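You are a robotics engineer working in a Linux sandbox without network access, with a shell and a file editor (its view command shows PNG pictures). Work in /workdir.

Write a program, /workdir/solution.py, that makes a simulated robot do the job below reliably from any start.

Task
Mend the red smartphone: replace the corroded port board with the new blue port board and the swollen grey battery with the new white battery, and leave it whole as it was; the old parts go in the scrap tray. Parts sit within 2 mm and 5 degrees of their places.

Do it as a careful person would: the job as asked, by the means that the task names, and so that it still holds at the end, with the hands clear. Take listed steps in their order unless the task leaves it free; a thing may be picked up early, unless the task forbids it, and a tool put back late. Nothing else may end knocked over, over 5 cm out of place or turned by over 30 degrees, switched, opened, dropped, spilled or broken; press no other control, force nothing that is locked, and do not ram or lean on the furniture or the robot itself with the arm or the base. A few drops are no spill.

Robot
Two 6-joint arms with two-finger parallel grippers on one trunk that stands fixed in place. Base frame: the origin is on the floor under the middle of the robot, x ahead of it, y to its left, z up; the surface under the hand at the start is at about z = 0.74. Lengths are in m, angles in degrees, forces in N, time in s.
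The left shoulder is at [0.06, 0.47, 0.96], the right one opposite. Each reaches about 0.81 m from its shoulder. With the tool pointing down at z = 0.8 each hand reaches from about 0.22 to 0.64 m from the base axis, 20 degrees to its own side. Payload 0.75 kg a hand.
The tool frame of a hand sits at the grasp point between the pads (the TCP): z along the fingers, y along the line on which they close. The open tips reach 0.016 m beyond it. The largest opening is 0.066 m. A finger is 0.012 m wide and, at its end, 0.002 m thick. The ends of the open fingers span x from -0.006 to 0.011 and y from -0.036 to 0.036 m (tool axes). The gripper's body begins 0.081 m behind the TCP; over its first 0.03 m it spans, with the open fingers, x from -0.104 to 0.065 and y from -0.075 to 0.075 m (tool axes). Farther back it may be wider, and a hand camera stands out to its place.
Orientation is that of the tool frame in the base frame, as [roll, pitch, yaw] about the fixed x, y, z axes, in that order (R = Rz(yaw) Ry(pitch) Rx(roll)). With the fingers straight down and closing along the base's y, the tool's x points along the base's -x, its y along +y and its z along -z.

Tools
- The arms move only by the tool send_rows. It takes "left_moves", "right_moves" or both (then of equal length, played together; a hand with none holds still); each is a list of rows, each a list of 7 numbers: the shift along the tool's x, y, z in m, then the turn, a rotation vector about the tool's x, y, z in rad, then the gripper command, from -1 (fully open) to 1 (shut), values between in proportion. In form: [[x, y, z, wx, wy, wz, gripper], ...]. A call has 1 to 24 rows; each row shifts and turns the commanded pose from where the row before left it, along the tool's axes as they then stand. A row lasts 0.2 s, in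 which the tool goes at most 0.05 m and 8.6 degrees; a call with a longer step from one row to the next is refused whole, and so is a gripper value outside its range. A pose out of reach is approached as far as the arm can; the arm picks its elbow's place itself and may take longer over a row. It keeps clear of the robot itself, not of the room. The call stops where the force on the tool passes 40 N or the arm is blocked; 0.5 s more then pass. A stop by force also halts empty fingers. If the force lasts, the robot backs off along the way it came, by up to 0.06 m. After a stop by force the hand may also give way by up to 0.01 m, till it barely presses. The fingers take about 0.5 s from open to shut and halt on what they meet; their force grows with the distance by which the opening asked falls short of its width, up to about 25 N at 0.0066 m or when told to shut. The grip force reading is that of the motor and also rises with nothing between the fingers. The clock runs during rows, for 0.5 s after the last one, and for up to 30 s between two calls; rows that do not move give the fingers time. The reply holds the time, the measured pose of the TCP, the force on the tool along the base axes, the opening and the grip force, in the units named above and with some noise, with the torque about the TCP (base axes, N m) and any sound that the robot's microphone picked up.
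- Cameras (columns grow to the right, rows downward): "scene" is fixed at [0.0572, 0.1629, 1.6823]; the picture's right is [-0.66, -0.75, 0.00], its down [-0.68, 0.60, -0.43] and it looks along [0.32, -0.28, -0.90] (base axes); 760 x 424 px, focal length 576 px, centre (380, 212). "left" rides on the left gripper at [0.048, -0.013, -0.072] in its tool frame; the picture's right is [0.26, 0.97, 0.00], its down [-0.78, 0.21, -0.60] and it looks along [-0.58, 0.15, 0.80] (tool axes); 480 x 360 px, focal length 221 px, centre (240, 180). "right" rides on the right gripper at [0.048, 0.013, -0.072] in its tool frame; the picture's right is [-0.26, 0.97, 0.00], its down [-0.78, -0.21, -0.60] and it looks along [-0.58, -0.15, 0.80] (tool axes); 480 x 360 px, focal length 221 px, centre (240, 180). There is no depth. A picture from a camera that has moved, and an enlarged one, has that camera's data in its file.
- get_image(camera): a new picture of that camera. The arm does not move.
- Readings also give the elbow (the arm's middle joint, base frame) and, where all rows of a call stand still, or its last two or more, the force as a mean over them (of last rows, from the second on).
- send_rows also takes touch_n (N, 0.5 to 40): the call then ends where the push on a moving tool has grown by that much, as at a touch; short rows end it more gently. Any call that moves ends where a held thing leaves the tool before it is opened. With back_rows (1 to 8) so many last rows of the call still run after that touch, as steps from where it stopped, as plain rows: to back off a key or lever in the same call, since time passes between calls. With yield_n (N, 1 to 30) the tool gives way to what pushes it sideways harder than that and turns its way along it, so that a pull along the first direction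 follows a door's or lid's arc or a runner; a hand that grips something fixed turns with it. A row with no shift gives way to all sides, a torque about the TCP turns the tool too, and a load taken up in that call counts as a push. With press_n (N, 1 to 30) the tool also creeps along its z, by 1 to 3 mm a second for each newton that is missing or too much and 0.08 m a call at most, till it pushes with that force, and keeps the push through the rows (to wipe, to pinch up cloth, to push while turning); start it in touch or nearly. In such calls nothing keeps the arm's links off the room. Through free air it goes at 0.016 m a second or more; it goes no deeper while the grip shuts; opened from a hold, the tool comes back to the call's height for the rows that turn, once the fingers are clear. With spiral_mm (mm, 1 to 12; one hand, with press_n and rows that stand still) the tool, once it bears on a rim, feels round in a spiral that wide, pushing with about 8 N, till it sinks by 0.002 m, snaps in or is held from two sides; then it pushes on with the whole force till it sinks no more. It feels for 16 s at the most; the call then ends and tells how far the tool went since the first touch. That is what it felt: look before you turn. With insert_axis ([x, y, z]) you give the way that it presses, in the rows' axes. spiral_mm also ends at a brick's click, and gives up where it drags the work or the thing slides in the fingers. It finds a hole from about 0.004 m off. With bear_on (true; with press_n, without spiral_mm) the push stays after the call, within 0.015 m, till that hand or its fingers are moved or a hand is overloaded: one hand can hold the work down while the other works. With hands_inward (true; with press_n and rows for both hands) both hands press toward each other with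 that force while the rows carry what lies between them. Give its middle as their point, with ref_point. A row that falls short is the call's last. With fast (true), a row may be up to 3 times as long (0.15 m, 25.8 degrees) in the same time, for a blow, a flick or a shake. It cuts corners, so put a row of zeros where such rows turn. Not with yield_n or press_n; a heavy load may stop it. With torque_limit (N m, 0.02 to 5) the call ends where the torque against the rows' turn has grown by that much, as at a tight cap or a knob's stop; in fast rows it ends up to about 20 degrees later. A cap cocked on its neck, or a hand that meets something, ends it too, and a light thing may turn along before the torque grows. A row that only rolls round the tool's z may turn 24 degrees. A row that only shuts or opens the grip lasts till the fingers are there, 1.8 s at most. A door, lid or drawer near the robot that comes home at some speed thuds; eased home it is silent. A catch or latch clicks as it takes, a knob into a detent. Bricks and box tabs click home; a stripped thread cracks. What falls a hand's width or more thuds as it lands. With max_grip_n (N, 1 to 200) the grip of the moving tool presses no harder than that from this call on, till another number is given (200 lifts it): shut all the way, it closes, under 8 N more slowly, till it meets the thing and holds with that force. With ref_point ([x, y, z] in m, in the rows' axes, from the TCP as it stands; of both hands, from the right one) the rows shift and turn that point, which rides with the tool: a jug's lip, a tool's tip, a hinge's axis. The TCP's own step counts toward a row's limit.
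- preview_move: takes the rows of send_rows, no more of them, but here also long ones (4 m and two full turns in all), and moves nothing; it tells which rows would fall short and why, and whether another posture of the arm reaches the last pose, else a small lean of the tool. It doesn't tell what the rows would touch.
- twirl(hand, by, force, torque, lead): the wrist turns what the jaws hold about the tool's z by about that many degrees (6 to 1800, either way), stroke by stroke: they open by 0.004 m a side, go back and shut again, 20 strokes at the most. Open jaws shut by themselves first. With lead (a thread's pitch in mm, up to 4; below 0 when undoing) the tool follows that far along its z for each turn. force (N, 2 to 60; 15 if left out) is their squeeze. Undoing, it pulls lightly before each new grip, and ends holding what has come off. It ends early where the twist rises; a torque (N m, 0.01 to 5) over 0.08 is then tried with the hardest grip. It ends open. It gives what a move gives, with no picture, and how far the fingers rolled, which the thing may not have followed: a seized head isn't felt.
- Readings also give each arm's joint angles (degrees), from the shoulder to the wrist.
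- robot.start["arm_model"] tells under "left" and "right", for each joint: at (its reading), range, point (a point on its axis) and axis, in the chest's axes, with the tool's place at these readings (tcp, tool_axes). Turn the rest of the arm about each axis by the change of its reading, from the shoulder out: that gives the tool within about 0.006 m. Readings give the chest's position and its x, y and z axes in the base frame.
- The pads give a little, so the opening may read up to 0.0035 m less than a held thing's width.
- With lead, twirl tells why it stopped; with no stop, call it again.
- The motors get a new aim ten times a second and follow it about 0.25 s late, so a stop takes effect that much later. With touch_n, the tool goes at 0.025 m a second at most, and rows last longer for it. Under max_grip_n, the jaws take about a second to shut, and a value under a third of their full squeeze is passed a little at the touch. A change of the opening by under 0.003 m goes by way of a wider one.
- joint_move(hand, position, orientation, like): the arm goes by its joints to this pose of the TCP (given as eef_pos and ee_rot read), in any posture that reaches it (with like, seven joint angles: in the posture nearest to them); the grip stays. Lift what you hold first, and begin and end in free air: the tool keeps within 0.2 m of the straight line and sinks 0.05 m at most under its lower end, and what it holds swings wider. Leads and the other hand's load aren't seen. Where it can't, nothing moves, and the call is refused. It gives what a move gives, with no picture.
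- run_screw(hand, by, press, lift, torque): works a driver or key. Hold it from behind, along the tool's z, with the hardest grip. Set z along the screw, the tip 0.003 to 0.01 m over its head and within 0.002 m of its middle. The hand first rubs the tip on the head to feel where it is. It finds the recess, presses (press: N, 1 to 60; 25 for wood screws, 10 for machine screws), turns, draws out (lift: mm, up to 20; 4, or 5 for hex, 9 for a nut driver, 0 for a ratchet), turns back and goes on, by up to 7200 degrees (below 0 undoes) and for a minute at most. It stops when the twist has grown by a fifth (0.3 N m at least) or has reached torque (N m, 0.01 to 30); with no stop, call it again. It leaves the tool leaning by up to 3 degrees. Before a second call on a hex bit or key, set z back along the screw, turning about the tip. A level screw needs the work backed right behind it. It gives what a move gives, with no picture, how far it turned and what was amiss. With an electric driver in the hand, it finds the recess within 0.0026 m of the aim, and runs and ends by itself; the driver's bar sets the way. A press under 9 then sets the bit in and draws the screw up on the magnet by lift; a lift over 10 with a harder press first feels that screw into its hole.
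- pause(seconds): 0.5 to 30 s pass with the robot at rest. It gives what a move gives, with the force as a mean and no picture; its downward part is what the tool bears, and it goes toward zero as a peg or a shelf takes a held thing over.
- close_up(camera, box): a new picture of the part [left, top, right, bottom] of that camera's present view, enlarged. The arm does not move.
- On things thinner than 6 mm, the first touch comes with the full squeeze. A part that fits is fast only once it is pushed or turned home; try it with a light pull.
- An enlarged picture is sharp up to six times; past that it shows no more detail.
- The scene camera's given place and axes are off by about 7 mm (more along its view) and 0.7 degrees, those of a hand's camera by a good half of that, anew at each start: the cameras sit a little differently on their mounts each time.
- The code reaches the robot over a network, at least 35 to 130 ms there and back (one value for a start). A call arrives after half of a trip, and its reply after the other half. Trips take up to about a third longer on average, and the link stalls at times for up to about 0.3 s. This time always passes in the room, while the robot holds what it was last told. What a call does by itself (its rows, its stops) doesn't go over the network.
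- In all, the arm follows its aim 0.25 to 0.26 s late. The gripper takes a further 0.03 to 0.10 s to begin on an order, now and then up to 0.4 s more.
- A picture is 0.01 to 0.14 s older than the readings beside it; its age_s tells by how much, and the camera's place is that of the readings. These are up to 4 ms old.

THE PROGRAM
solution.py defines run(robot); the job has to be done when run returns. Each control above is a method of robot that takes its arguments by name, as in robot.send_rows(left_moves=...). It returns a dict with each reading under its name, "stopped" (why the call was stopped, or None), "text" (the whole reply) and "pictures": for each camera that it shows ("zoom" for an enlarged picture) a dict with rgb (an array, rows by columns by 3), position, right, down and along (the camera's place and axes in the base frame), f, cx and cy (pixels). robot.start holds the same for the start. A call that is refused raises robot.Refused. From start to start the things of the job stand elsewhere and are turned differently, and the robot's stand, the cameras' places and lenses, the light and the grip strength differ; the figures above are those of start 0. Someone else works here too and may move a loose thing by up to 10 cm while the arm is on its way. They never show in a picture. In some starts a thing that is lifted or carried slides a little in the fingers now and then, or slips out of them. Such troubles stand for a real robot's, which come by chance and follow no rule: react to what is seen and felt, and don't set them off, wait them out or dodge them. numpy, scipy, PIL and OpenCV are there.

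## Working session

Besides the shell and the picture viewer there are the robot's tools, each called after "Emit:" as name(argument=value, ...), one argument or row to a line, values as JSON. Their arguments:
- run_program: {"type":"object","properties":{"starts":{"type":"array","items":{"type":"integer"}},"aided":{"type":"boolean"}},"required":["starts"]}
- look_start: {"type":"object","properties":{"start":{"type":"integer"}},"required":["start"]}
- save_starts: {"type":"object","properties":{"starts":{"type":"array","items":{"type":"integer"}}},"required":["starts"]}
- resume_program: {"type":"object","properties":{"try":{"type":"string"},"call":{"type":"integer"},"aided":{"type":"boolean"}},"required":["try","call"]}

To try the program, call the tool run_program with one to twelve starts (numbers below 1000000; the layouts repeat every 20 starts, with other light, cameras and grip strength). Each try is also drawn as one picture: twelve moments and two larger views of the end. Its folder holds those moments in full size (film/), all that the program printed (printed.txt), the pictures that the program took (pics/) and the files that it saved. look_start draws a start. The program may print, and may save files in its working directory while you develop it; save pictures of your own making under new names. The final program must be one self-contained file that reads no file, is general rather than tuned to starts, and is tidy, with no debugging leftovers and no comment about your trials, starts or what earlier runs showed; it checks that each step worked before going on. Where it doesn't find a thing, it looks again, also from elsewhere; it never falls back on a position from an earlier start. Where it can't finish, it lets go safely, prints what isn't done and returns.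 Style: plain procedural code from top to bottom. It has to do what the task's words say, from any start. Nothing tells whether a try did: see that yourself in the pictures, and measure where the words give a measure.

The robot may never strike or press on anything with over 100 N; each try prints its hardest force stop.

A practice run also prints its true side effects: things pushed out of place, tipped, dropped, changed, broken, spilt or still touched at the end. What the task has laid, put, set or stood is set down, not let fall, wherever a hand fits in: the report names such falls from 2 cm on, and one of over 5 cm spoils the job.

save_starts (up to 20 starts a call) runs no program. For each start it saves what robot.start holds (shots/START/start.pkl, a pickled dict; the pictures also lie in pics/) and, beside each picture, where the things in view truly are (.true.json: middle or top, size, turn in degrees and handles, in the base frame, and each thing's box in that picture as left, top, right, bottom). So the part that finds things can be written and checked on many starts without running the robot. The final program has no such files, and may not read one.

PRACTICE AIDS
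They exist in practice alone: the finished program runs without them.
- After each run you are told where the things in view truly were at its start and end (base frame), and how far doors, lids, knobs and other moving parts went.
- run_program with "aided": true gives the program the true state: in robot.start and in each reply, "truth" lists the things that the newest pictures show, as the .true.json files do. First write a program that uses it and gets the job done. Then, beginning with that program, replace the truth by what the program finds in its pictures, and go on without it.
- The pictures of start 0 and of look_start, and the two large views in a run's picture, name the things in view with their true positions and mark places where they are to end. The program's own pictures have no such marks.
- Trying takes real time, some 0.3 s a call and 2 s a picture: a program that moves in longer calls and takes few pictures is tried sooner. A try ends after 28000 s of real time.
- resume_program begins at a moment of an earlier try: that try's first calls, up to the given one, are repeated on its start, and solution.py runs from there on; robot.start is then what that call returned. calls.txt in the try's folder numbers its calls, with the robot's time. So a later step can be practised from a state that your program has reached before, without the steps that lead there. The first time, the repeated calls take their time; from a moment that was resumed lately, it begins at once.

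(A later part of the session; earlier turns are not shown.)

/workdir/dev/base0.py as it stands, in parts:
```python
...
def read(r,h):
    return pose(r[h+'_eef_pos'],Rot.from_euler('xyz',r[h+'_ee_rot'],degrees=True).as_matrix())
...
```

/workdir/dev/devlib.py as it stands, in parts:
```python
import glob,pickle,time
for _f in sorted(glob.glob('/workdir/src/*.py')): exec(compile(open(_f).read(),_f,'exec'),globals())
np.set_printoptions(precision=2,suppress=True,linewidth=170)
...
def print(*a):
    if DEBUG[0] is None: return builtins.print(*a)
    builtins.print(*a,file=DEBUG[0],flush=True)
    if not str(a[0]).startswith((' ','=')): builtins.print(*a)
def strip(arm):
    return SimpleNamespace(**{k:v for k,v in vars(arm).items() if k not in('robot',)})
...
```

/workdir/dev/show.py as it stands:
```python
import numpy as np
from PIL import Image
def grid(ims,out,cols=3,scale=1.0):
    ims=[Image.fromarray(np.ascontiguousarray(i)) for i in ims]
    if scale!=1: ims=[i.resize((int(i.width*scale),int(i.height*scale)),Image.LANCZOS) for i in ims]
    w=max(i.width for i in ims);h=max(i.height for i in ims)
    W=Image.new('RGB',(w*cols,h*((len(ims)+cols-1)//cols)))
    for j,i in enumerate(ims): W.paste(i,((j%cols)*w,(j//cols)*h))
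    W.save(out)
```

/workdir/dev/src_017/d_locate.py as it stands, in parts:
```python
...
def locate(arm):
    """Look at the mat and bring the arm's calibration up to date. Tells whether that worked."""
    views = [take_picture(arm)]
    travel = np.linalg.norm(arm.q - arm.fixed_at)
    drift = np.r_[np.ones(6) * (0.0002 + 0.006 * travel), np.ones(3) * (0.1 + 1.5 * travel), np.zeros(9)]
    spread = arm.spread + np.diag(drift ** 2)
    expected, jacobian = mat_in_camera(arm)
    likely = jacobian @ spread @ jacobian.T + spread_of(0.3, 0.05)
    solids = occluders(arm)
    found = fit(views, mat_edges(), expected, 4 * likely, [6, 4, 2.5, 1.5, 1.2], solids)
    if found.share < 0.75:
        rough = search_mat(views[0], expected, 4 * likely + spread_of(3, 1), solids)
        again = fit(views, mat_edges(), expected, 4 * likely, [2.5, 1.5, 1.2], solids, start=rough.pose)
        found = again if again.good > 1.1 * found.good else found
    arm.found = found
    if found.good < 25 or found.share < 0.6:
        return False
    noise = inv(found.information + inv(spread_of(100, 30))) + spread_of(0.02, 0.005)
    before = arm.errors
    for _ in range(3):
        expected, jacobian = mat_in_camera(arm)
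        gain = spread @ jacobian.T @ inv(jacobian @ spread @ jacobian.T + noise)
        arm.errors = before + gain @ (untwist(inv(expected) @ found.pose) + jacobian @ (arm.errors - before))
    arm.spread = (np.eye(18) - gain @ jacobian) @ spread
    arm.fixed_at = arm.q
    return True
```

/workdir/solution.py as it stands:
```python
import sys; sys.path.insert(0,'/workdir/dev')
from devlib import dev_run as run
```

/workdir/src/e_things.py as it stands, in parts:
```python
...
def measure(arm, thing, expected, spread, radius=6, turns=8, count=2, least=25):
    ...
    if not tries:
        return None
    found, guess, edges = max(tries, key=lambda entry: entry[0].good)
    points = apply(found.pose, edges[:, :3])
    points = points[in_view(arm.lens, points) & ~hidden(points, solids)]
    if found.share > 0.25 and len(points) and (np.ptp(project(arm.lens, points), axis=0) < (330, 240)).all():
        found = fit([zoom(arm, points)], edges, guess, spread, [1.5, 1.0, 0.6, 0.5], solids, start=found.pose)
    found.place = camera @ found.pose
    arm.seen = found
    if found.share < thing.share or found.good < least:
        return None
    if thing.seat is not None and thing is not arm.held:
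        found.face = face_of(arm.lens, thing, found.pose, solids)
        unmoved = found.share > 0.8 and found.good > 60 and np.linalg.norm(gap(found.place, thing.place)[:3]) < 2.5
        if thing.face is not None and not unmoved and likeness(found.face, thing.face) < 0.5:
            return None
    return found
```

```bash
cd /workdir; cp -r src dev/src_018; cat > dev/build.py <<'E'
import glob,re,sys
parts=[open(f).read().strip('\n') for f in sorted(glob.glob('/workdir/src/*.py'))]
text='\n\n\n'.join(parts)+'\n'
for a,b in (("    arm.seen = found\n",""),("    arm.found = found\n","")):
    assert a in text,a
    text=text.replace(a,b)
out=sys.argv[1] if len(sys.argv)>1 else '/workdir/solution.py'
open(out,'w').write(text)
compile(text,out,'exec')
import ast
tree=ast.parse(text)
names=[n.id for n in ast.walk(tree) if isinstance(n,ast.Name) and isinstance(n.ctx,ast.Load)]
for n in tree.body:
    if isinstance(n,ast.FunctionDef) and n.name not in names and n.name!='run': print('unused function',n.name)
    if isinstance(n,ast.Assign):
        for t in ast.walk(n.targets[0]):
            if isinstance(t,ast.Name) and t.id not in names: print('unused constant',t.id)
for i,l in enumerate(text.split('\n')):
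    if len(l)>120: print('long',i+1,len(l),l.strip()[:60])
print(len(text.split('\n')),'lines')
E
python3 dev/build.py /tmp/built.py; cat dev/logs.py; grep -n "" runs/018_start50/debug.txt | sed -n '/back cover in the phone/,$p' | cut -c1-150 | head -150
```

```text
unused function on_level
long 455 123 across *= np.where(((project(view, edges[:, :3] + 0.05 * edg
long 672 125 walls = [((-55, y - 2, 0), (55, y + 2, 17)) for y in (-63, 6
long 1109 122 (0, thing.half_x, 2 * thing.half_y), (90, thing.half_y, 2 * 
1398 lines
import sys; sys.path.insert(0,'/workdir/dev')
from devlib import *
import devlib
from show import grid
def load(run): return pickle.load(open(f'/workdir/runs/{run}/log.pkl','rb'))
def thaw(e):
    d=dict(e['state']);a=SimpleNamespace(**d);a.things=make_things()
    for k,p in d['places'].items(): getattr(a.things,k).place=p
    for k,p in d.get('faces',{}).items(): getattr(a.things,k).face=p
    a.held=getattr(a.things,d['held'][0]) if d['held'] else None
    a.lens=unpack(e['lens']);return a
def u8(v,g=0.7): return np.clip(255*(np.maximum(v.rgb,0)/255)**g,0,255).astype('u1')
def replay(e,expected=None,spread=None,args=None):
    a=thaw(e);th=getattr(a.things,e['thing']);z=[unpack(v) for v in e['zooms']]
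    devlib.zoom=lambda *x,**k:z[0] if z else a.lens
    r=devlib._measure(a,th,e['expected'] if expected is None else expected,e['spread'] if spread is None else spread,*(e['args'] if args is None else args))
    return a,th,(z[0] if z else a.lens),r and r.place
def overlay(a,th,v):
    S=a.seen;E=edges_of(th,inv(S.pose)[:3,3]);im=u8(v)
    X=apply(S.pose,E[:,:3]);vis=~hidden(X,occluders(a,th))&in_view(v,X)
    for j,p in enumerate(project(v,X)):
        if vis[j]: cv2.circle(im,tuple(np.round(p).astype(int).tolist()),1,(0,255,0) if j in getattr(S,'index',[]) else (255,0,255),-1)
    return im
def picture(e):
    if e['kind']=='locate':
        a=thaw(e);im=draw(a.lens,mat_edges(),inv(e['T']))
    else:
        a,th,v,r=replay(e);im=overlay(a,th,v)
    return im
if __name__=='__main__':
    ims=[]
    for arg in sys.argv[1:]:
        run,idx=arg.split(':');L=load(run)
        for i in idx.split(','):
            raw=i.endswith('r');e=L[int(i.rstrip('r'))];im=u8(unpack(e['lens'])) if raw else picture(e)
            cv2.putText(im,f'{run} {i}',(4,14),0,0.5,(255,255,0),1);ims.append(im)
    grid(ims,'/workdir/pics/a.png',min(4,len(ims)))
240:== c616 back cover in the phone
241:   l248 c618 right True 168 0.89 jump [-0.45 -0.07 -1.07] tip [ -18.63 -232.55   44.58]
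242:   m249 c619 back cover  True 144 1.0 [  -0.09 -235.24    0.33   -0.22   -0.12    0.22] like 0.99
243:  hold c619 right lean 0 open 66.0 way (0, 0) True [0.  0.  1.5]
244:   m252 c625 back cover  True 123 1.0 [   0.04 -235.21    0.41   -0.33   -0.07    0.22] like 0.98
245:   m254 c634 back cover HELD True 104 0.96 [  -0.64 -235.67   14.36   -0.2     0.27    0.68] 
246:  picked c634 [1.56 0.15 2.16] 59.1
247:TEST DROP back cover [0.0, -104.0, 42.0]
248:trouble with the back cover: test drop
249:== c641 back cover in the phone
250:   m256 c644 back cover  False 53 0.37 [  -5.18 -108.99   38.84   -0.96   -0.98    3.41] 
251:the back cover is not where it was; searching
252:   m258 c647 back cover  True 143 0.99 [  -4.9  -105.78    3.91   -6.79   -0.43    3.39] like 0.99
253:   m260 c650 back cover  True 141 0.98 [  -5.2  -105.8     4.17   -6.6    -0.28    3.4 ] like 0.98
254:  hold c650 right lean 0 open 66.0 way (0, 0) False [0.  0.  0.3]
255:   m263 c656 back cover  True 121 0.98 [  -5.25 -105.84    4.1    -6.42   -0.25    3.41] like 0.98
256:   m265 c662 back cover HELD True 110 1.0 [  -4.82 -105.53   19.74   -6.12   -0.32    3.23] 
257:  picked c662 [-0.03  0.09  0.5 ] 58.9
258:   l267 c667 right False 49 0.58 jump [0. 0. 0.] tip [  -0.08 -235.84    8.35]
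259:   m268 c667 back cover HELD True 107 0.97 [   0.14 -236.05    7.68   -0.72    0.11    0.08] 
260:   m270 c674 back cover  True 124 1.0 [   0.16 -235.1     0.28   -0.19   -0.11   -0.  ] like 0.98
261:=> c674 False [  -0.14 -235.    -22.84   -0.24   -0.32   -0.2 ]
262:== c674 back cover in the phone
263:   m272 c678 back cover  True 144 1.0 [   0.12 -235.09    0.34   -0.09   -0.13    0.03] like 0.99
264:  hold c678 right lean 0 open 66.0 way (0, 0) True [0.  0.  1.5]
265:   m275 c684 back cover  True 124 1.0 [  -0.13 -235.16    0.34   -0.22   -0.12    0.05] like 0.97
266:   m277 c693 back cover HELD True 104 0.95 [  -0.57 -237.28   16.14   -0.41    0.25    0.16] 
267:  picked c693 [-0.76  0.16  1.  ] 58.9
268:   m280 c699 phone  True 28 1.0 [ 0.2  -0.09  0.    0.    0.01  0.06] 
269:   m282 c702 phone  True 27 1.0 [ 0.2  -0.11  0.    0.   -0.    0.12] 
270:   m283 c702 back cover HELD True 106 0.97 [ 0.69 -0.85 36.04 -0.1   0.08  0.17] 
271:  w c702 [ 0.5  -0.74 12.74 -0.1   0.08  0.05]
272:  !c712 ['heard: snap']
273:   m285 c713 phone  True 75 0.97 [ 0.7  -0.05 -0.24  0.03  0.32  0.25] 
274:   m286 c713 back cover HELD True 106 0.96 [-0.75  0.12 23.59 -0.08 -0.16  0.15] 
275:  w c713 [-1.58  0.18  0.52 -0.11 -0.48 -0.1 ]
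276:  bear c714 -3
277:   m288 c715 phone  True 74 0.96 [ 0.85 -0.08 -0.23  0.02  0.31  0.18] 
278:   m289 c715 back cover HELD True 107 0.97 [-0.59  0.09 23.6  -0.09 -0.13  0.08] 
279:  w c715 [-1.57  0.18  0.52 -0.1  -0.44 -0.1 ]
280:   m291 c716 phone  True 76 0.99 [ 0.93 -0.08 -0.24  0.01  0.33  0.2 ] 
281:   m292 c716 back cover HELD True 107 0.97 [-0.6   0.08 23.6  -0.07 -0.13  0.09] 
282:  w c716 [-1.67  0.17  0.53 -0.08 -0.45 -0.11]
283:  !c717 ['heard: pop']
284:   m294 c719 phone  True 28 1.0 [ 0.13 -0.11 -0.25 -0.03  0.07  0.15] 
285:   m295 c719 back cover HELD True 105 0.96 [-0.82 -1.16 32.21 -0.11  1.09  0.18] 
286:  w c719 [-0.99 -1.06  9.15 -0.09  1.02  0.03]
287:  !c728 ['heard: snap']
288:   m297 c729 phone  True 75 0.99 [ 0.76 -0.04 -0.29  0.04  0.33  0.25] 
289:   m298 c729 back cover HELD True 105 0.96 [-0.55  0.12 23.55 -0.29 -0.05  0.01] 
290:  w c729 [-1.45  0.18  0.54 -0.33 -0.38 -0.24]
291:  bear c730 -3
292:   m300 c731 phone  True 72 0.95 [ 0.88 -0.06 -0.2   0.01  0.32  0.25] 
293:   m301 c731 back cover HELD True 107 0.97 [-0.6   0.05 23.62 -0.13 -0.1   0.02] 
294:  w c731 [-1.62  0.12  0.51 -0.15 -0.42 -0.24]
295:   m303 c732 phone  True 73 0.96 [ 0.87 -0.06 -0.18  0.01  0.34  0.25] 
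296:   m304 c732 back cover HELD True 108 0.98 [-0.65  0.06 23.64 -0.12 -0.11  0.02] 
297:  w c732 [-1.65  0.13  0.52 -0.12 -0.44 -0.23]
298:  !c733 ['heard: pop']
299:   m306 c735 phone  True 28 1.0 [ 0.86 -0.28 -0.02 -0.    0.    0.25] 
300:   m307 c735 back cover HELD True 105 0.96 [-0.04 -0.52 30.71 -0.05  0.67  0.21] 
301:  w c735 [-0.9  -0.24  7.43 -0.05  0.67 -0.04]
302:   m309 c744 phone  True 28 1.0 [ 0.85 -0.14  0.01  0.    0.    0.24] 
303:   m310 c744 back cover HELD True 107 0.98 [ 1.21  1.29 30.12  0.15  0.39 -0.16] 
304:  w c744 [ 0.36  1.43  6.81  0.15  0.38 -0.4 ]
305:  bear c745 -3
306:   m312 c747 phone  True 42 0.75 [ 0.84 -0.12 -0.22  0.01  0.29  0.33] 
307:   m313 c748 phone  True 44 0.77 [ 5.31 -0.12 -0.21  0.01  0.31  0.28] 
308:   m314 c748 back cover HELD True 104 0.95 [-0.07  0.59 26.96 -0.13  3.1  -0.3 ] 
309:  w c748 [-5.52  0.74  3.84 -0.12  2.77 -0.58]
310:   m316 c751 phone  True 29 0.97 [ 5.29 -0.2  -0.    0.   -0.    0.33] 
311:   m317 c751 back cover HELD True 100 0.92 [ 5.83  1.53 32.65  0.55  1.04  0.55] 
312:  w c751 [0.55 1.72 9.35 0.54 1.04 0.21]
313:   m319 c757 phone  True 26 0.96 [ 5.27 -0.3   0.06 -0.    0.02  0.24] 
314:   m320 c757 back cover HELD True 101 0.93 [ 5.91  0.39 27.5  -0.06  4.    0.17] 
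315:  w c757 [ 0.64  0.68  4.14 -0.05  3.96 -0.06]
316:  bear c758 -3
317:   m322 c760 phone  True 33 0.92 [ 5.26 -0.1  -0.34  0.01  0.09  0.26] 
318:   m323 c760 back cover HELD True 98 0.9 [ 5.9   0.42 27.42 -0.12  3.97  0.18] 
319:  w c760 [ 0.6   0.52  4.46 -0.13  3.86 -0.08]
320:   m325 c763 phone  True 26 0.96 [ 5.25 -0.22 -0.01 -0.   -0.    0.3 ] 
321:   m326 c764 back cover HELD True 94 0.86 [ 5.11 -0.34 34.34  0.34  0.57  0.18] 
322:  w c764 [-0.14 -0.12 11.05  0.34  0.57 -0.13]
323:   m328 c772 phone  True 26 0.96 [ 5.24 -0.22 -0.09  0.   -0.02  0.38] 
324:   m329 c773 back cover HELD True 88 0.81 [ 4.21  0.66 27.5   0.2   3.74  0.23] 
325:  w c773 [-1.02  0.89  4.3   0.2   3.74 -0.15]
326:  bear c774 -3
327:   m331 c776 phone  True 26 0.96 [ 5.24 -0.23  0.    0.    0.01  0.28] 
328:   m332 c777 back cover HELD True 87 0.8 [ 5.22  0.53 27.28  0.09  4.15  0.09] 
329:  w c777 [-0.01  0.75  3.98  0.09  4.12 -0.19]
330:   m334 c780 phone  True 30 0.97 [ 5.22 -0.21 -0.07  0.   -0.01  0.3 ] 
331:   m335 c781 back cover HELD True 89 0.82 [ 6.3   1.73 34.38  0.14  0.33  0.31] 
332:  w c781 [ 1.09  1.94 11.16  0.13  0.34  0.01]
333:trouble with the back cover: the back cover has turned in the fingers
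334:   m338 c788 back cover HELD False 44 0.39 [  -5.11 -235.61    8.04   -0.38   -0.89    0.42] 
335:== c807 back cover in the phone
336:   m340 c811 back cover  True 144 1.0 [   2.51 -233.03    0.34    0.02   -0.19    0.42] like 0.99
337:  hold c811 right lean 0 open 66.0 way (0, 0) True [0.  0.  1.5]
338:   m343 c816 back cover  True 121 0.98 [   2.43 -233.01    0.51   -0.06   -0.11    0.41] like 0.97
339:   m345 c828 back cover HELD True 104 0.95 [   1.88 -235.33   14.94   -0.3     0.19    0.26] 
340:  picked c828 [-1.04  0.14  1.22] 59.3
341:   m348 c834 phone  True 30 0.97 [ 5.21 -0.14  0.01  0.    0.    0.25] 
342:   m350 c837 phone  True 27 0.96 [ 5.2  -0.14  0.    0.    0.    0.19] 
343:   m351 c837 back cover HELD True 108 0.98 [ 6.46  0.11 34.98  0.02 -0.06 -0.17] 
344:  w c837 [ 1.25  0.25 11.68  0.02 -0.06 -0.36]
345:   m353 c846 phone  True 34 0.57 [ 5.17 -0.44  0.14 -0.01 -0.02  0.23] 
346:   m354 c847 phone  True 30 0.57 [ 8.13 -0.15 -0.15  0.02  0.11  2.57] 
347:   m355 c847 back cover HELD True 104 0.95 [ 4.11  0.25 27.43 -0.41  4.02  0.06] 
348:  w c847 [-4.05  0.58  4.27 -0.33  3.9  -2.49]
349:   m357 c850 phone  False 8 0.27 [8.09 0.32 0.05 0.   0.04 1.84] 
350:   m358 c850 phone  False 5 0.15 [12.76 -3.14  0.1   0.   -0.01  2.75] 
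351:   m359 c850 back cover HELD True 105 0.95 [ 8.95  0.27 32.46  0.18  0.87  2.24] 
352:  w c850 [ 0.77  0.38  9.31  0.17  0.76 -0.33]
353:   m361 c867 phone  False 12 0.4 [ 8.09 -0.04  0.02  0.    0.07  1.24] 
354:   m362 c868 phone  True 34 0.71 [20.15 -0.05 -0.44  0.02  0.12  0.28] 
355:   m363 c868 back cover HELD True 103 0.94 [ 9.61  1.03 31.72  0.26  0.25  2.52] 
356:  w c868 [-10.61   1.15   8.83   0.23   0.14   2.23]
357:   m365 c871 phone  True 21 0.78 [20.15 -0.11 -0.   -0.   -0.    0.36] 
358:   m366 c871 phone  False 8 0.18 [32.11 -7.87 -0.13 -0.   -0.02 -1.02] 
359:   m367 c871 back cover HELD True 102 0.93 [19.06 -0.86 33.22 -0.01  0.42  0.15] 
360:  w c871 [-1.09 -0.74  9.92 -0.01  0.42 -0.21]
361:   l368 c876 right True 70 0.67 jump [ 0.11 -0.13 -1.23] tip [20.34  0.67 27.72]
362:   m369 c877 phone  False 27 0.48 [20.12 -0.39  0.78 -0.03  0.17  0.33] 
363:   m370 c878 phone  True 29 0.53 [27.66  0.23  0.63 -0.03  0.12  2.91] 
364:   m371 c879 back cover HELD True 82 0.79 [19.87  0.5  26.77  0.31  4.75  0.05] 
365:  w c879 [-7.82  0.64  2.83  0.46  4.59 -2.85]
366:   l372 c881 right True 74 1.0 jump [0.15 0.03 1.48] tip [29.31  1.1  37.84]
367:   m373 c881 phone  False 7 0.24 [27.61  0.3   0.02  0.    0.04  2.1 ] 
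368:   m374 c881 phone  False 0 0.0 [39.95 -5.15  0.    0.    0.    2.91] 
369:   m375 c881 back cover HELD True 84 0.76 [30.73  1.   36.69 -0.41  0.36  2.73] 
370:  w c881 [ 3.03  0.59 12.77 -0.37  0.23 -0.18]
371:trouble with the back cover: the back cover has turned in the fingers
372:   m378 c887 back cover HELD True 104 0.94 [  -0.76 -234.5     7.34   -0.02   -0.08   -0.14] 
373:== c891 back cover in the phone
374:   m380 c895 back cover  True 142 0.99 [  -1.36 -235.14    0.35   -0.11   -0.15    0.4 ] like 0.99
375:  hold c895 right lean 0 open 66.0 way (0, 0) True [0.  0.  1.5]
376:   m383 c901 back cover  True 123 1.0 [  -1.15 -235.1     0.35   -0.22   -0.05    0.41] like 0.98
377:   m385 c912 back cover HELD True 104 0.95 [  -2.77 -235.23   16.13   -0.29    0.41    0.41] 
378:  picked c912 [1.18 0.14 0.86] 58.8
379:   m388 c917 phone  False 7 0.24 [27.63  0.18  0.01  0.    0.03  2.24] 
380:   m389 c917 phone  False 0 0.0 [23.47 -5.99  0.    0.    0.    1.17] 
381:   m391 c920 phone  False 6 0.16 [27.7  -0.89 -0.06 -0.    0.02  2.26] 
382:   m392 c920 phone  False 0 0.0 [17.4  -4.79  0.    0.    0.   -0.57] 
383:the phone is not where it was; searching
384:   m394 c922 phone  False 13 0.38 [ 4.03 -8.21  3.42  0.25 -0.62 -0.59] 
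385:   m396 c925 phone  False 5 0.16 [-5.94 45.66  3.03 -1.04 -0.32 -0.53] 
386:   m398 c927 phone  False 0 0.0 [ -9.04 -55.61   3.     0.     0.    -0.57] 
387:   l399 c929 right True 28 0.76 jump [ 1.32 -1.89 -2.51] tip [50.44 68.44 42.16]
388:   m400 c929 phone  False 11 0.11 [113.06  64.93  -3.95   4.54  -8.49  -1.56] 
389:   l401 c931 right True 74 1.0 jump [-0.87  1.21  0.95] tip [ 49.32 -66.67  45.87]
```

```bash
cd /workdir/dev; python3 logs.py 018_start50:280,285,286,288,307,312,313,316,322,345,353,354 2>&1 | tail -3
```

```text
(no output)
```

View /workdir/pics/a.png

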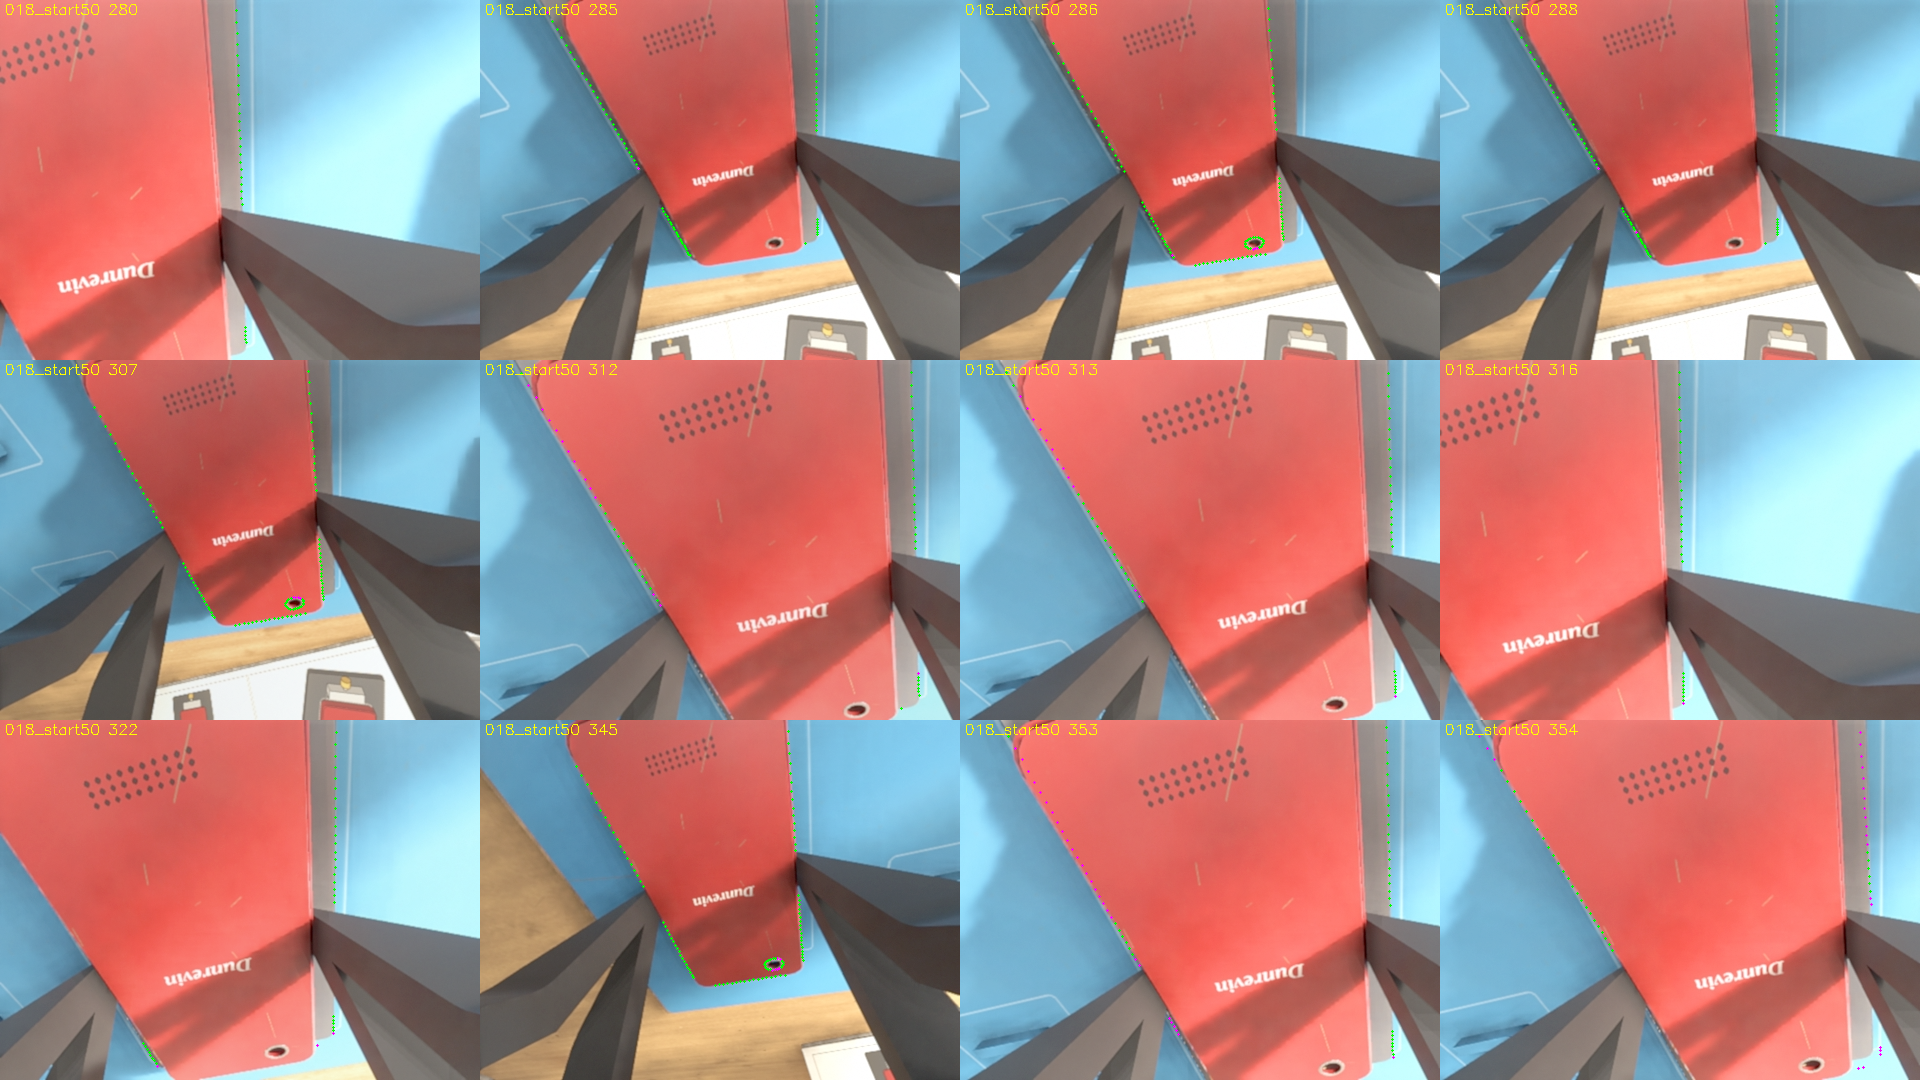

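```bash
cd /workdir; for s in 36 33; do echo ---- $s; grep -n -A14 "TEST DROP" runs/018_start$s/debug.txt | cut -c1-140 | head -90; done
```

```text
---- 36
14:TEST DROP back cover [1.0, -192.0, 43.0]
15-trouble with the back cover: test drop
16-== c45 back cover aside
17-   m16 c47 back cover  False 33 0.23 [  -4.15 -197.66   41.9     0.1     0.27    0.33] 
18-the back cover is not where it was; searching
19-   m18 c50 back cover  True 144 1.0 [   0.53 -192.78   -0.27   -0.12   -0.48    0.2 ] like 0.99
20-   m20 c53 back cover  True 144 1.0 [   0.31 -192.58    0.26   -0.01   -0.19    0.19] like 0.99
21-=> c53 True [ 0.31 42.42  0.26 -0.01 -0.19  0.19]
22-== c53 swollen battery in the tray
23-   l21 c57 left True 218 0.83 jump [-16.31 -12.03  -0.49] tip [-87.17  19.34 167.65]
24-   l22 c59 left True 214 0.86 jump [-4.64  1.88 -0.19] tip [-94.14 123.   129.65]
25-   l23 c61 left True 99 1.0 jump [ 3.   -1.21  0.58] tip [-27.68 151.46 109.05]
26-   l25 c68 left True 126 0.92 jump [-0.4  -0.1  -1.01] tip [-8.21  5.42 45.13]
27-   m26 c69 phone  True 146 0.99 [ 0.18  0.12 -0.13 -0.2   0.22  0.01] 
28-   m27 c70 swollen battery  True 108 0.95 [-5.3   0.21 24.87  0.27  0.13  0.17] 
--
53:TEST DROP speaker bar [-48.0, 1.0, 42.0]
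54-trouble with the speaker bar: test drop
55-== c127 speaker bar aside
56-   m49 c130 speaker bar  True 67 0.8 [-51.54  -1.34  37.29   1.96   8.71   1.08] like 0.77
57-  hold c130 left lean 12 open 63 way (0, 0) False [0.   0.   0.05]
58-   m51 c134 speaker bar  True 67 0.8 [-52.42  -2.54  37.32   3.29   8.01   2.23] like 0.67
59-trouble with the speaker bar: the fingers did not close on the speaker bar
60-== c147 speaker bar aside
61-   m53 c150 speaker bar  True 68 0.81 [-51.5   -1.81  37.12   3.23   8.01   1.87] like 0.74
62-  hold c150 left lean 12 open 63 way (0, -4) False [-4.    0.    0.05]
63-   m55 c154 speaker bar  True 67 0.8 [-52.57  -2.74  37.26   3.45   7.46   2.39] like 0.66
64-trouble with the speaker bar: the fingers did not close on the speaker bar
65-== c166 speaker bar aside
66-   m57 c169 speaker bar  True 68 0.81 [-51.41  -1.78  37.     3.23   7.77   1.84] like 0.75
67-  hold c169 left lean 12 open 63 way (0, -2.0) False [-2.    0.    0.05]
--
152:TEST DROP new battery [43.0, -103.0, 42.0]
153-trouble with the new battery: test drop
154-== c377 new battery in the phone
155-   m143 c380 new battery  False 55 0.48 [  40.96 -107.97   40.14   -4.31    4.31   -2.87] 
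156-the new battery is not where it was; searching
157-   m145 c383 new battery  True 101 0.89 [  46.12 -103.79    5.38  -14.05   -0.81   -3.61] like 0.86
158-   m147 c386 new battery  True 103 0.9 [  45.47 -104.14    6.17  -14.08   -0.75   -3.55] like 0.96
159-  hold c386 right lean 16 open 66.0 way (90, 0) False [0.   0.   0.29]
160-   l148 c389 right True 158 0.86 jump [0.74 1.36 0.15] tip [ 46.13 -99.47  43.97]
161-   m150 c392 new battery  True 99 0.87 [  45.42 -103.87    6.24  -14.11   -0.89   -3.54] like 0.88
162-   m152 c400 new battery HELD True 92 0.86 [  45.66 -103.22   43.23    0.62   -0.16   -3.77] 
163-  picked c400 [-0.19 -0.28  0.43] 60.0
164-   m155 c405 new battery HELD True 92 0.86 [  55.29 -124.98   15.69   -0.06   -0.29    0.06] 
165-   m157 c412 new battery  True 99 0.87 [  54.95 -125.1     6.64   -0.05    0.01    0.02] like 0.95
166-=> c412 False [  59.74 -125.36  -18.03    0.08   -0.2     0.17]
--
193:TEST DROP back cover [-1.0, -189.0, 42.0]
194-trouble with the back cover: test drop
195-== c473 back cover in the phone
196-   m187 c475 back cover  False 18 0.12 [  -1.41 -191.89   39.39    0.17    0.04    0.32] 
197-the back cover is not where it was; searching
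198-   m189 c478 back cover  True 144 1.0 [  -0.74 -189.02   -0.55    0.1    -0.74    0.22] like 0.99
199-   m191 c481 back cover  True 144 1.0 [  -1.36 -189.45    0.14   -0.04   -0.27    0.22] like 0.99
200-  hold c481 right lean 0 open 66.0 way (0, 0) True [0.  0.  1.5]
201-   m194 c487 back cover  True 122 1.0 [  -0.7  -189.44    0.09   -0.39    0.17    0.15] like 0.98
202-   m196 c496 back cover HELD True 108 1.0 [  -1.49 -190.23   15.03   -0.39    0.23    0.05] 
203-  picked c496 [-0.95  0.21  1.2 ] 59.2
204-   m199 c502 phone  True 34 1.0 [ 0.07  0.3   0.01  0.    0.   -0.12] 
205-   m201 c505 phone  True 29 1.0 [ 0.07  0.31  0.    0.   -0.   -0.06] 
206-   m202 c506 back cover HELD True 108 1.0 [ 0.15  1.11 33.93  0.15 -0.02  0.13] 
207-  w c506 [ 0.08  0.8  10.63  0.14 -0.01  0.19]
---- 33
29:TEST DROP swollen battery [13.0, 155.0, 41.0]
30-trouble with the swollen battery: test drop
31-== c94 swollen battery in the tray
32-   m33 c96 swollen battery  False 20 0.18 [ 11.42 156.83  41.84  -0.66   1.66   1.5 ] 
33-the swollen battery is not where it was; searching
34-   m35 c99 swollen battery  True 97 0.87 [ 15.78 171.73  10.37 -18.53  -0.19  -0.1 ] like 0.81
35-   m37 c102 swollen battery  True 101 0.89 [ 15.15 171.69  10.99 -18.51  -0.16  -0.07] like 0.82
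36-  hold c102 left lean 20 open 66.0 way (90, -21) False [ -0.   -21.     0.23]
37-   l38 c105 left True 73 1.0 jump [-2.29  2.82  0.01] tip [ 13.15 157.5   43.36]
38-   m40 c108 swollen battery  True 80 0.7 [ 14.61 172.54  11.02 -18.26  -0.15  -0.01] like 0.54
39-   m42 c116 swollen battery HELD True 101 0.92 [ 13.44 171.93  42.89  -0.02  -0.21  -0.14] 
40-  picked c116 [  0.32 -22.17   0.15] 59.9
41-   m45 c121 swollen battery HELD True 98 0.88 [ 8.04 98.09  7.87  0.35  0.43  0.06] 
42-   m47 c129 swollen battery  True 98 0.86 [ 9.54 97.61 -0.56  0.07 -0.23  0.22] like 0.51
43-=> c129 False [ -39.46 -117.39   -4.16    0.07   -0.22    0.22]
--
97:TEST DROP new port board [-49.0, 1.0, 44.0]
98-trouble with the new port board: test drop
99-== c256 new port board in the phone
100-   m96 c259 new port board  True 94 0.62 [-52.43   1.79  36.77   2.58   3.67   1.5 ] like 0.88
101-  hold c259 right lean 4 open 63 way (0, 0) False [ 0.    0.   -1.45]
102-   m98 c263 new port board  True 99 0.65 [-49.95   0.56  31.44   0.28  -0.03   0.41] like 0.93
103-trouble with the new port board: the new port board is no longer where it was
104-== c265 new port board in the phone
105-   m100 c268 phone  True 269 0.99 [ 0.11  0.12  0.09 -0.09  0.21  0.01] 
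106-   m101 c269 new port board  True 117 0.77 [-50.1    0.44  31.15   0.04   0.43   0.22] like 0.96
107-  hold c269 right lean 0 open 63 way (0, 0) True [ 0.   0.  -0.6]
108-   m103 c272 phone  True 257 0.97 [ 0.06  0.09  0.14 -0.19  0.28 -0.02] 
109-   m104 c273 new port board  True 100 0.66 [-50.06   0.51  31.17   0.04  -0.42   0.23] like 0.93
110-   m106 c286 new port board HELD True 100 0.77 [-50.04  -0.51  45.71   0.03   0.79  -0.11] 
111-  picked c286 [-0.67  0.13  0.19] 50.5
```

```bash
cd /workdir; grep -n "hold c" runs/018_start{49,50}/debug.txt | cut -c1-150; sed -n '/corroded port board in the tray/,+16p' runs/018_start49/debug.txt | head -40 | cut -c1-140
```

```text
runs/018_start49/debug.txt:8:  hold c22 right lean 0 open 66.0 way (0, 0) True [0.  0.  1.5]
runs/018_start49/debug.txt:22:  hold c52 right lean 0 open 66.0 way (0, 0) False [0.  0.  1.9]
runs/018_start49/debug.txt:32:  hold c84 right lean 4 open 61 way (0, 0) True [0.   0.   0.05]
runs/018_start49/debug.txt:46:  hold c127 left lean 4 open 61 way (0, 0) True [0.   0.   2.05]
runs/018_start49/debug.txt:62:  hold c170 right lean 0 open 63 way (0, 0) True [0.  0.  0.2]
runs/018_start49/debug.txt:74:  hold c202 right lean 4 open 63 way (0, 2.0) False [ 2.    0.   -1.05]
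runs/018_start49/debug.txt:84:  hold c230 left lean 4 open 63 way (0, 0) True [0.   0.   1.75]
runs/018_start49/debug.txt:98:  hold c261 right lean 0 open 63 way (0, 0) True [ 0.   0.  -0.6]
runs/018_start49/debug.txt:109:  hold c290 right lean 0 open 27 way (90, 0) False [ 0.   0.  -1.8]
runs/018_start49/debug.txt:122:  hold c328 right lean 0 open 63 way (0, 0) True [ 0.   0.  -0.6]
runs/018_start49/debug.txt:142:  hold c367 right lean 0 open 63 way (0, 0) True [0.  0.  0.2]
runs/018_start49/debug.txt:158:  hold c409 right lean 24 open 27 way (90, 0) False [0.   0.   1.05]
runs/018_start49/debug.txt:169:  hold c439 right lean 0 open 63 way (0, 0) True [0.  0.  0.2]
runs/018_start49/debug.txt:190:  hold c477 right lean 0 open 61 way (0, 0) True [ 0.   0.  -0.3]
runs/018_start49/debug.txt:201:  hold c505 right lean 12 open 66.0 way (90, 0) False [ 0.    0.   -0.45]
runs/018_start49/debug.txt:212:  hold c536 right lean 0 open 61 way (0, 0) True [ 0.   0.  -0.3]
runs/018_start49/debug.txt:232:  hold c580 right lean 0 open 66.0 way (0, 0) True [0.  0.  1.5]
runs/018_start50/debug.txt:7:  hold c21 right lean 0 open 66.0 way (0, 0) True [0.  0.  1.5]
runs/018_start50/debug.txt:21:  hold c52 right lean 0 open 61 way (0, 0) True [ 0.   0.  -0.3]
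runs/018_start50/debug.txt:33:  hold c83 right lean 0 open 61 way (0, 0) False [0.  0.  0.5]
runs/018_start50/debug.txt:46:  hold c132 left lean 0 open 61 way (0, 0) True [0.  0.  0.9]
runs/018_start50/debug.txt:58:  hold c161 left lean 0 open 61 way (0, 0) False [0.  0.  2.1]
runs/018_start50/debug.txt:67:  hold c197 left lean 0 open 61 way (0, 0) True [0.  0.  0.9]
runs/018_start50/debug.txt:82:  hold c232 right lean 0 open 63 way (0, 0) True [0.  0.  0.2]
runs/018_start50/debug.txt:94:  hold c260 right lean 0 open 63 way (0, 2.0) False [ 2.   0.  -1.8]
runs/018_start50/debug.txt:104:  hold c295 left lean 0 open 63 way (0, 0) True [0.  0.  0.6]
runs/018_start50/debug.txt:117:  hold c332 right lean 0 open 63 way (0, 0) True [ 0.   0.  -0.6]
runs/018_start50/debug.txt:137:  hold c369 right lean 0 open 63 way (0, 0) True [0.  0.  0.2]
runs/018_start50/debug.txt:150:  hold c401 right lean 24 open 63 way (0, 0) False [0.   0.   1.05]
runs/018_start50/debug.txt:161:  hold c432 right lean 0 open 63 way (0, 0) True [0.  0.  0.2]
runs/018_start50/debug.txt:188:  hold c475 right lean 0 open 61 way (0, 0) True [ 0.   0.  -0.3]
runs/018_start50/debug.txt:200:  hold c507 right lean 0 open 61 way (0, 0) False [ 0.   0.  -1.5]
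runs/018_start50/debug.txt:212:  hold c536 right lean 16 open 66.0 way (-90, 0) False [ 0.    0.   -0.11]
runs/018_start50/debug.txt:222:  hold c568 right lean 0 open 61 way (0, 0) True [ 0.   0.  -0.3]
runs/018_start50/debug.txt:243:  hold c619 right lean 0 open 66.0 way (0, 0) True [0.  0.  1.5]
runs/018_start50/debug.txt:254:  hold c650 right lean 0 open 66.0 way (0, 0) False [0.  0.  0.3]
runs/018_start50/debug.txt:264:  hold c678 right lean 0 open 66.0 way (0, 0) True [0.  0.  1.5]
runs/018_start50/debug.txt:337:  hold c811 right lean 0 open 66.0 way (0, 0) True [0.  0.  1.5]
runs/018_start50/debug.txt:375:  hold c895 right lean 0 open 66.0 way (0, 0) True [0.  0.  1.5]
runs/018_start50/debug.txt:432:  hold c1028 right lean 0 open 66.0 way (0, 0) True [0.  0.  1.5]
== c198 corroded port board in the tray
   m75 c201 phone  True 261 1.0 [ 0.06  0.09  0.14 -0.25  0.27  0.08] 
   m76 c202 corroded port board  True 108 0.84 [-47.33   0.23  25.04  -0.    -0.07   0.04] 
  hold c202 right lean 4 open 63 way (0, 2.0) False [ 2.    0.   -1.05]
   m78 c205 phone  True 251 0.99 [ 0.04  0.09  0.16 -0.26  0.3   0.1 ] 
   m79 c206 corroded port board  True 106 0.83 [-47.38   0.18  25.04  -0.14  -0.11   0.  ] like 0.95
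   m81 c213 corroded port board HELD True 103 0.78 [-48.11   0.4   39.56   0.07  -0.12   0.24] 
  picked c213 [ 2.01  0.17 -0.58] 51.1
   m84 c219 corroded port board HELD True 98 0.74 [10.32 96.85  7.84 -0.04  0.13  0.19] 
   m86 c225 corroded port board  True 117 0.77 [10.52 97.41 -0.33 -0.12  1.24  0.09] like 0.91
=> c225 False [   6.45 -117.86   -3.93   -0.12    1.24    0.16]
== c225 corroded port board in the tray
   m88 c230 corroded port board  True 117 0.77 [10.79 97.17 -0.83 -0.02  1.34  0.24] like 0.89
  hold c230 left lean 4 open 63 way (0, 0) True [0.   0.   1.75]
   m90 c234 corroded port board  True 117 0.77 [11.08 97.14 -0.75  0.07  1.11  0.34] like 0.83
   m92 c241 corroded port board HELD True 100 0.77 [11.06 98.06 16.53 -0.46  0.87  0.4 ] 
  picked c241 [-0.93 -0.2   0.64] 50.9
```

```bash
cd /workdir; ls runs | tail -22; grep -h " speaker bar .* True " runs/018_start*/debug.txt | grep "^   m" | awk '{h=($5=="HELD"); if(h){print "H",$8}else{print "F",$7}}' | sort | uniq -c | awk '{printf "%s:%s x%s  ",$2,$3,$1}'; echo; grep " speaker bar .* True " runs/018_start*/debug.txt | grep ":   m" | grep -v HELD | awk '$8<0.93' | cut -c1-160 | head -70
```

```text
016_start26
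016_start27
016_start28
016_start29
016_start30
016_start32
017_start25
017_start32
017_start33
017_start34
017_start36
017_start39
017_start41
017_start46
018_start25
018_start32
018_start33
018_start36
018_start41
018_start47
018_start49
018_start50
F:0.76 x1  F:0.78 x1  F:0.8 x4  F:0.81 x3  F:0.85 x5  F:0.9 x1  F:0.99 x1  F:1.0 x67  H:1.0 x55  
runs/018_start32/debug.txt:   m91 c186 speaker bar  True 32 0.76 [-36.43  53.26   3.87  -0.36   8.94  89.59] like 0.52
runs/018_start32/debug.txt:   m217 c311 speaker bar  True 71 0.85 [-71.85  -5.53  28.6   -4.06  14.8   -2.05] like 0.52
runs/018_start32/debug.txt:   m247 c341 speaker bar  True 71 0.85 [-69.05  -6.74  19.87  -2.9    7.73  -1.14] like 0.53
runs/018_start32/debug.txt:   m249 c344 speaker bar  True 71 0.85 [-69.74  -7.51  21.29   3.03   5.29   2.09] like 0.25
runs/018_start32/debug.txt:   m251 c349 speaker bar  True 71 0.85 [-69.52  -7.13  21.15   0.02   4.9   -0.18] like 0.23
runs/018_start32/debug.txt:   m253 c353 speaker bar  True 71 0.85 [-69.48  -6.93  20.94  -1.07   4.82  -0.95] like 0.25
runs/018_start36/debug.txt:   m49 c130 speaker bar  True 67 0.8 [-51.54  -1.34  37.29   1.96   8.71   1.08] like 0.77
runs/018_start36/debug.txt:   m51 c134 speaker bar  True 67 0.8 [-52.42  -2.54  37.32   3.29   8.01   2.23] like 0.67
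runs/018_start36/debug.txt:   m53 c150 speaker bar  True 68 0.81 [-51.5   -1.81  37.12   3.23   8.01   1.87] like 0.74
runs/018_start36/debug.txt:   m55 c154 speaker bar  True 67 0.8 [-52.57  -2.74  37.26   3.45   7.46   2.39] like 0.66
runs/018_start36/debug.txt:   m57 c169 speaker bar  True 68 0.81 [-51.41  -1.78  37.     3.23   7.77   1.84] like 0.75
runs/018_start36/debug.txt:   m59 c173 speaker bar  True 67 0.8 [-52.73  -2.57  37.09   3.37   7.34   2.38] like 0.67
runs/018_start36/debug.txt:   m61 c186 speaker bar  True 68 0.81 [-51.2   -1.74  36.64   3.26   7.7    1.81] like 0.76
runs/018_start36/debug.txt:   m65 c193 speaker bar  True 76 0.9 [-48.47   0.98  29.37   1.34   6.12   0.31] like 0.91
runs/018_start49/debug.txt:   m155 c397 speaker bar  True 50 0.78 [-46.96  19.09  40.24  -7.35  16.69  -8.36] like 0.83
```

```bash
cd /workdir; grep -n -A32 "TEST DROP speaker" runs/018_start32/debug.txt | cut -c1-150 | head -80
```

```text
51:TEST DROP speaker bar [-68.0, 90.0, 43.0]
52-trouble with the speaker bar: test drop
53-== c126 speaker bar aside
54-   m47 c129 speaker bar  False 29 0.35 [-70.7   91.81  41.04   0.01   0.14  -6.57] 
55-the speaker bar is not where it was; searching
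56-   m49 c132 speaker bar  True 84 1.0 [-66.79  87.23   5.72  13.45  -0.04   0.26] like 0.76
57-   m51 c135 speaker bar  True 84 1.0 [-67.15  87.59   6.2   13.52   0.24   0.36] like 0.85
58-  hold c135 left lean 12 open 27 way (-90, 0) False [0.   0.   0.45]
59-   l52 c138 left True 163 0.65 jump [-5.12  0.68 -0.78] tip [-73.06  87.1   40.63]
60-   m54 c141 speaker bar  True 84 1.0 [-67.16  87.48   5.92  13.47   0.19   0.33] like 0.78
61-  !c146 ['stopped in row 5 (left hand): the held thing left the tool; the commanded pose is now the measured one']
62-trouble with the speaker bar: stopped in row 5 (left hand): the held thing left the tool; the commanded pose is now the measured one
63-== c149 speaker bar aside
64-   l55 c151 left True 63 0.74 jump [ 3.54 -0.33  0.85] tip [-63.03  87.98  44.49]
65-   m56 c152 speaker bar  False 21 0.25 [-72.56  88.43   5.68  14.56   1.82  -0.57] 
66-the speaker bar is not where it was; searching
67-   m58 c155 speaker bar  False 71 0.85 [-78.32   2.81  35.02  -7.78  10.91  -6.48] like 0.24
68-   m59 c155 speaker bar  False 0 0.0 [-32.37 -11.05   3.     0.     0.    44.52] 
69-   l60 c157 left True 108 0.73 jump [1.15 0.63 0.24] tip [-135.42  136.85   90.75]
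70-   m61 c157 speaker bar  False 0 0.0 [-18.44  36.01  -2.73  -9.23 -15.8  -21.64] 
71-   m62 c158 speaker bar  False 38 1.0 [-42.79  66.21   4.41  -3.43 -11.37   5.31] like 0.00
72-   m64 c160 speaker bar  False 0 0.0 [-53.54 -16.71  -2.58  21.12  11.4   56.63] 
73-   m65 c160 speaker bar  False 0 0.0 [-80.91 -21.19   4.67   0.15   0.39   0.17] 
74-   m67 c162 speaker bar  False 0 0.0 [43.51  6.59 17.33  4.6   5.16  0.74] 
75-   m68 c162 speaker bar  False 0 0.0 [-95.03  49.99   3.     0.     0.    85.8 ] 
76-   l69 c164 left True 202 0.94 jump [-1.44  0.71 -0.58] tip [-50.9   18.77  89.2 ]
77-   m70 c165 speaker bar  False 14 0.32 [-17.37  -7.66  43.91  42.32   5.    -1.05] 
78-   m71 c165 speaker bar  False 0 0.0 [ 34.63  19.84   3.     0.     0.   -76.38] 
79-   l72 c167 left True 130 0.72 jump [ 1.46 -0.49  1.19] tip [-186.55   87.24  110.41]
80-   m73 c168 speaker bar  False 26 0.31 [-224.26  233.82    3.25  -63.93   54.54  -80.52] 
81-   m74 c168 speaker bar  False 0 0.0 [-80.45 -22.05   4.72  -0.11   0.35   0.36] 
82-   m76 c170 speaker bar  False 0 0.0 [60.49  1.08  0.52  0.47 -1.23 -2.36] 
83-   m77 c170 speaker bar  False 0 0.0 [58.77  0.91  3.    0.    0.   -2.66] 
```

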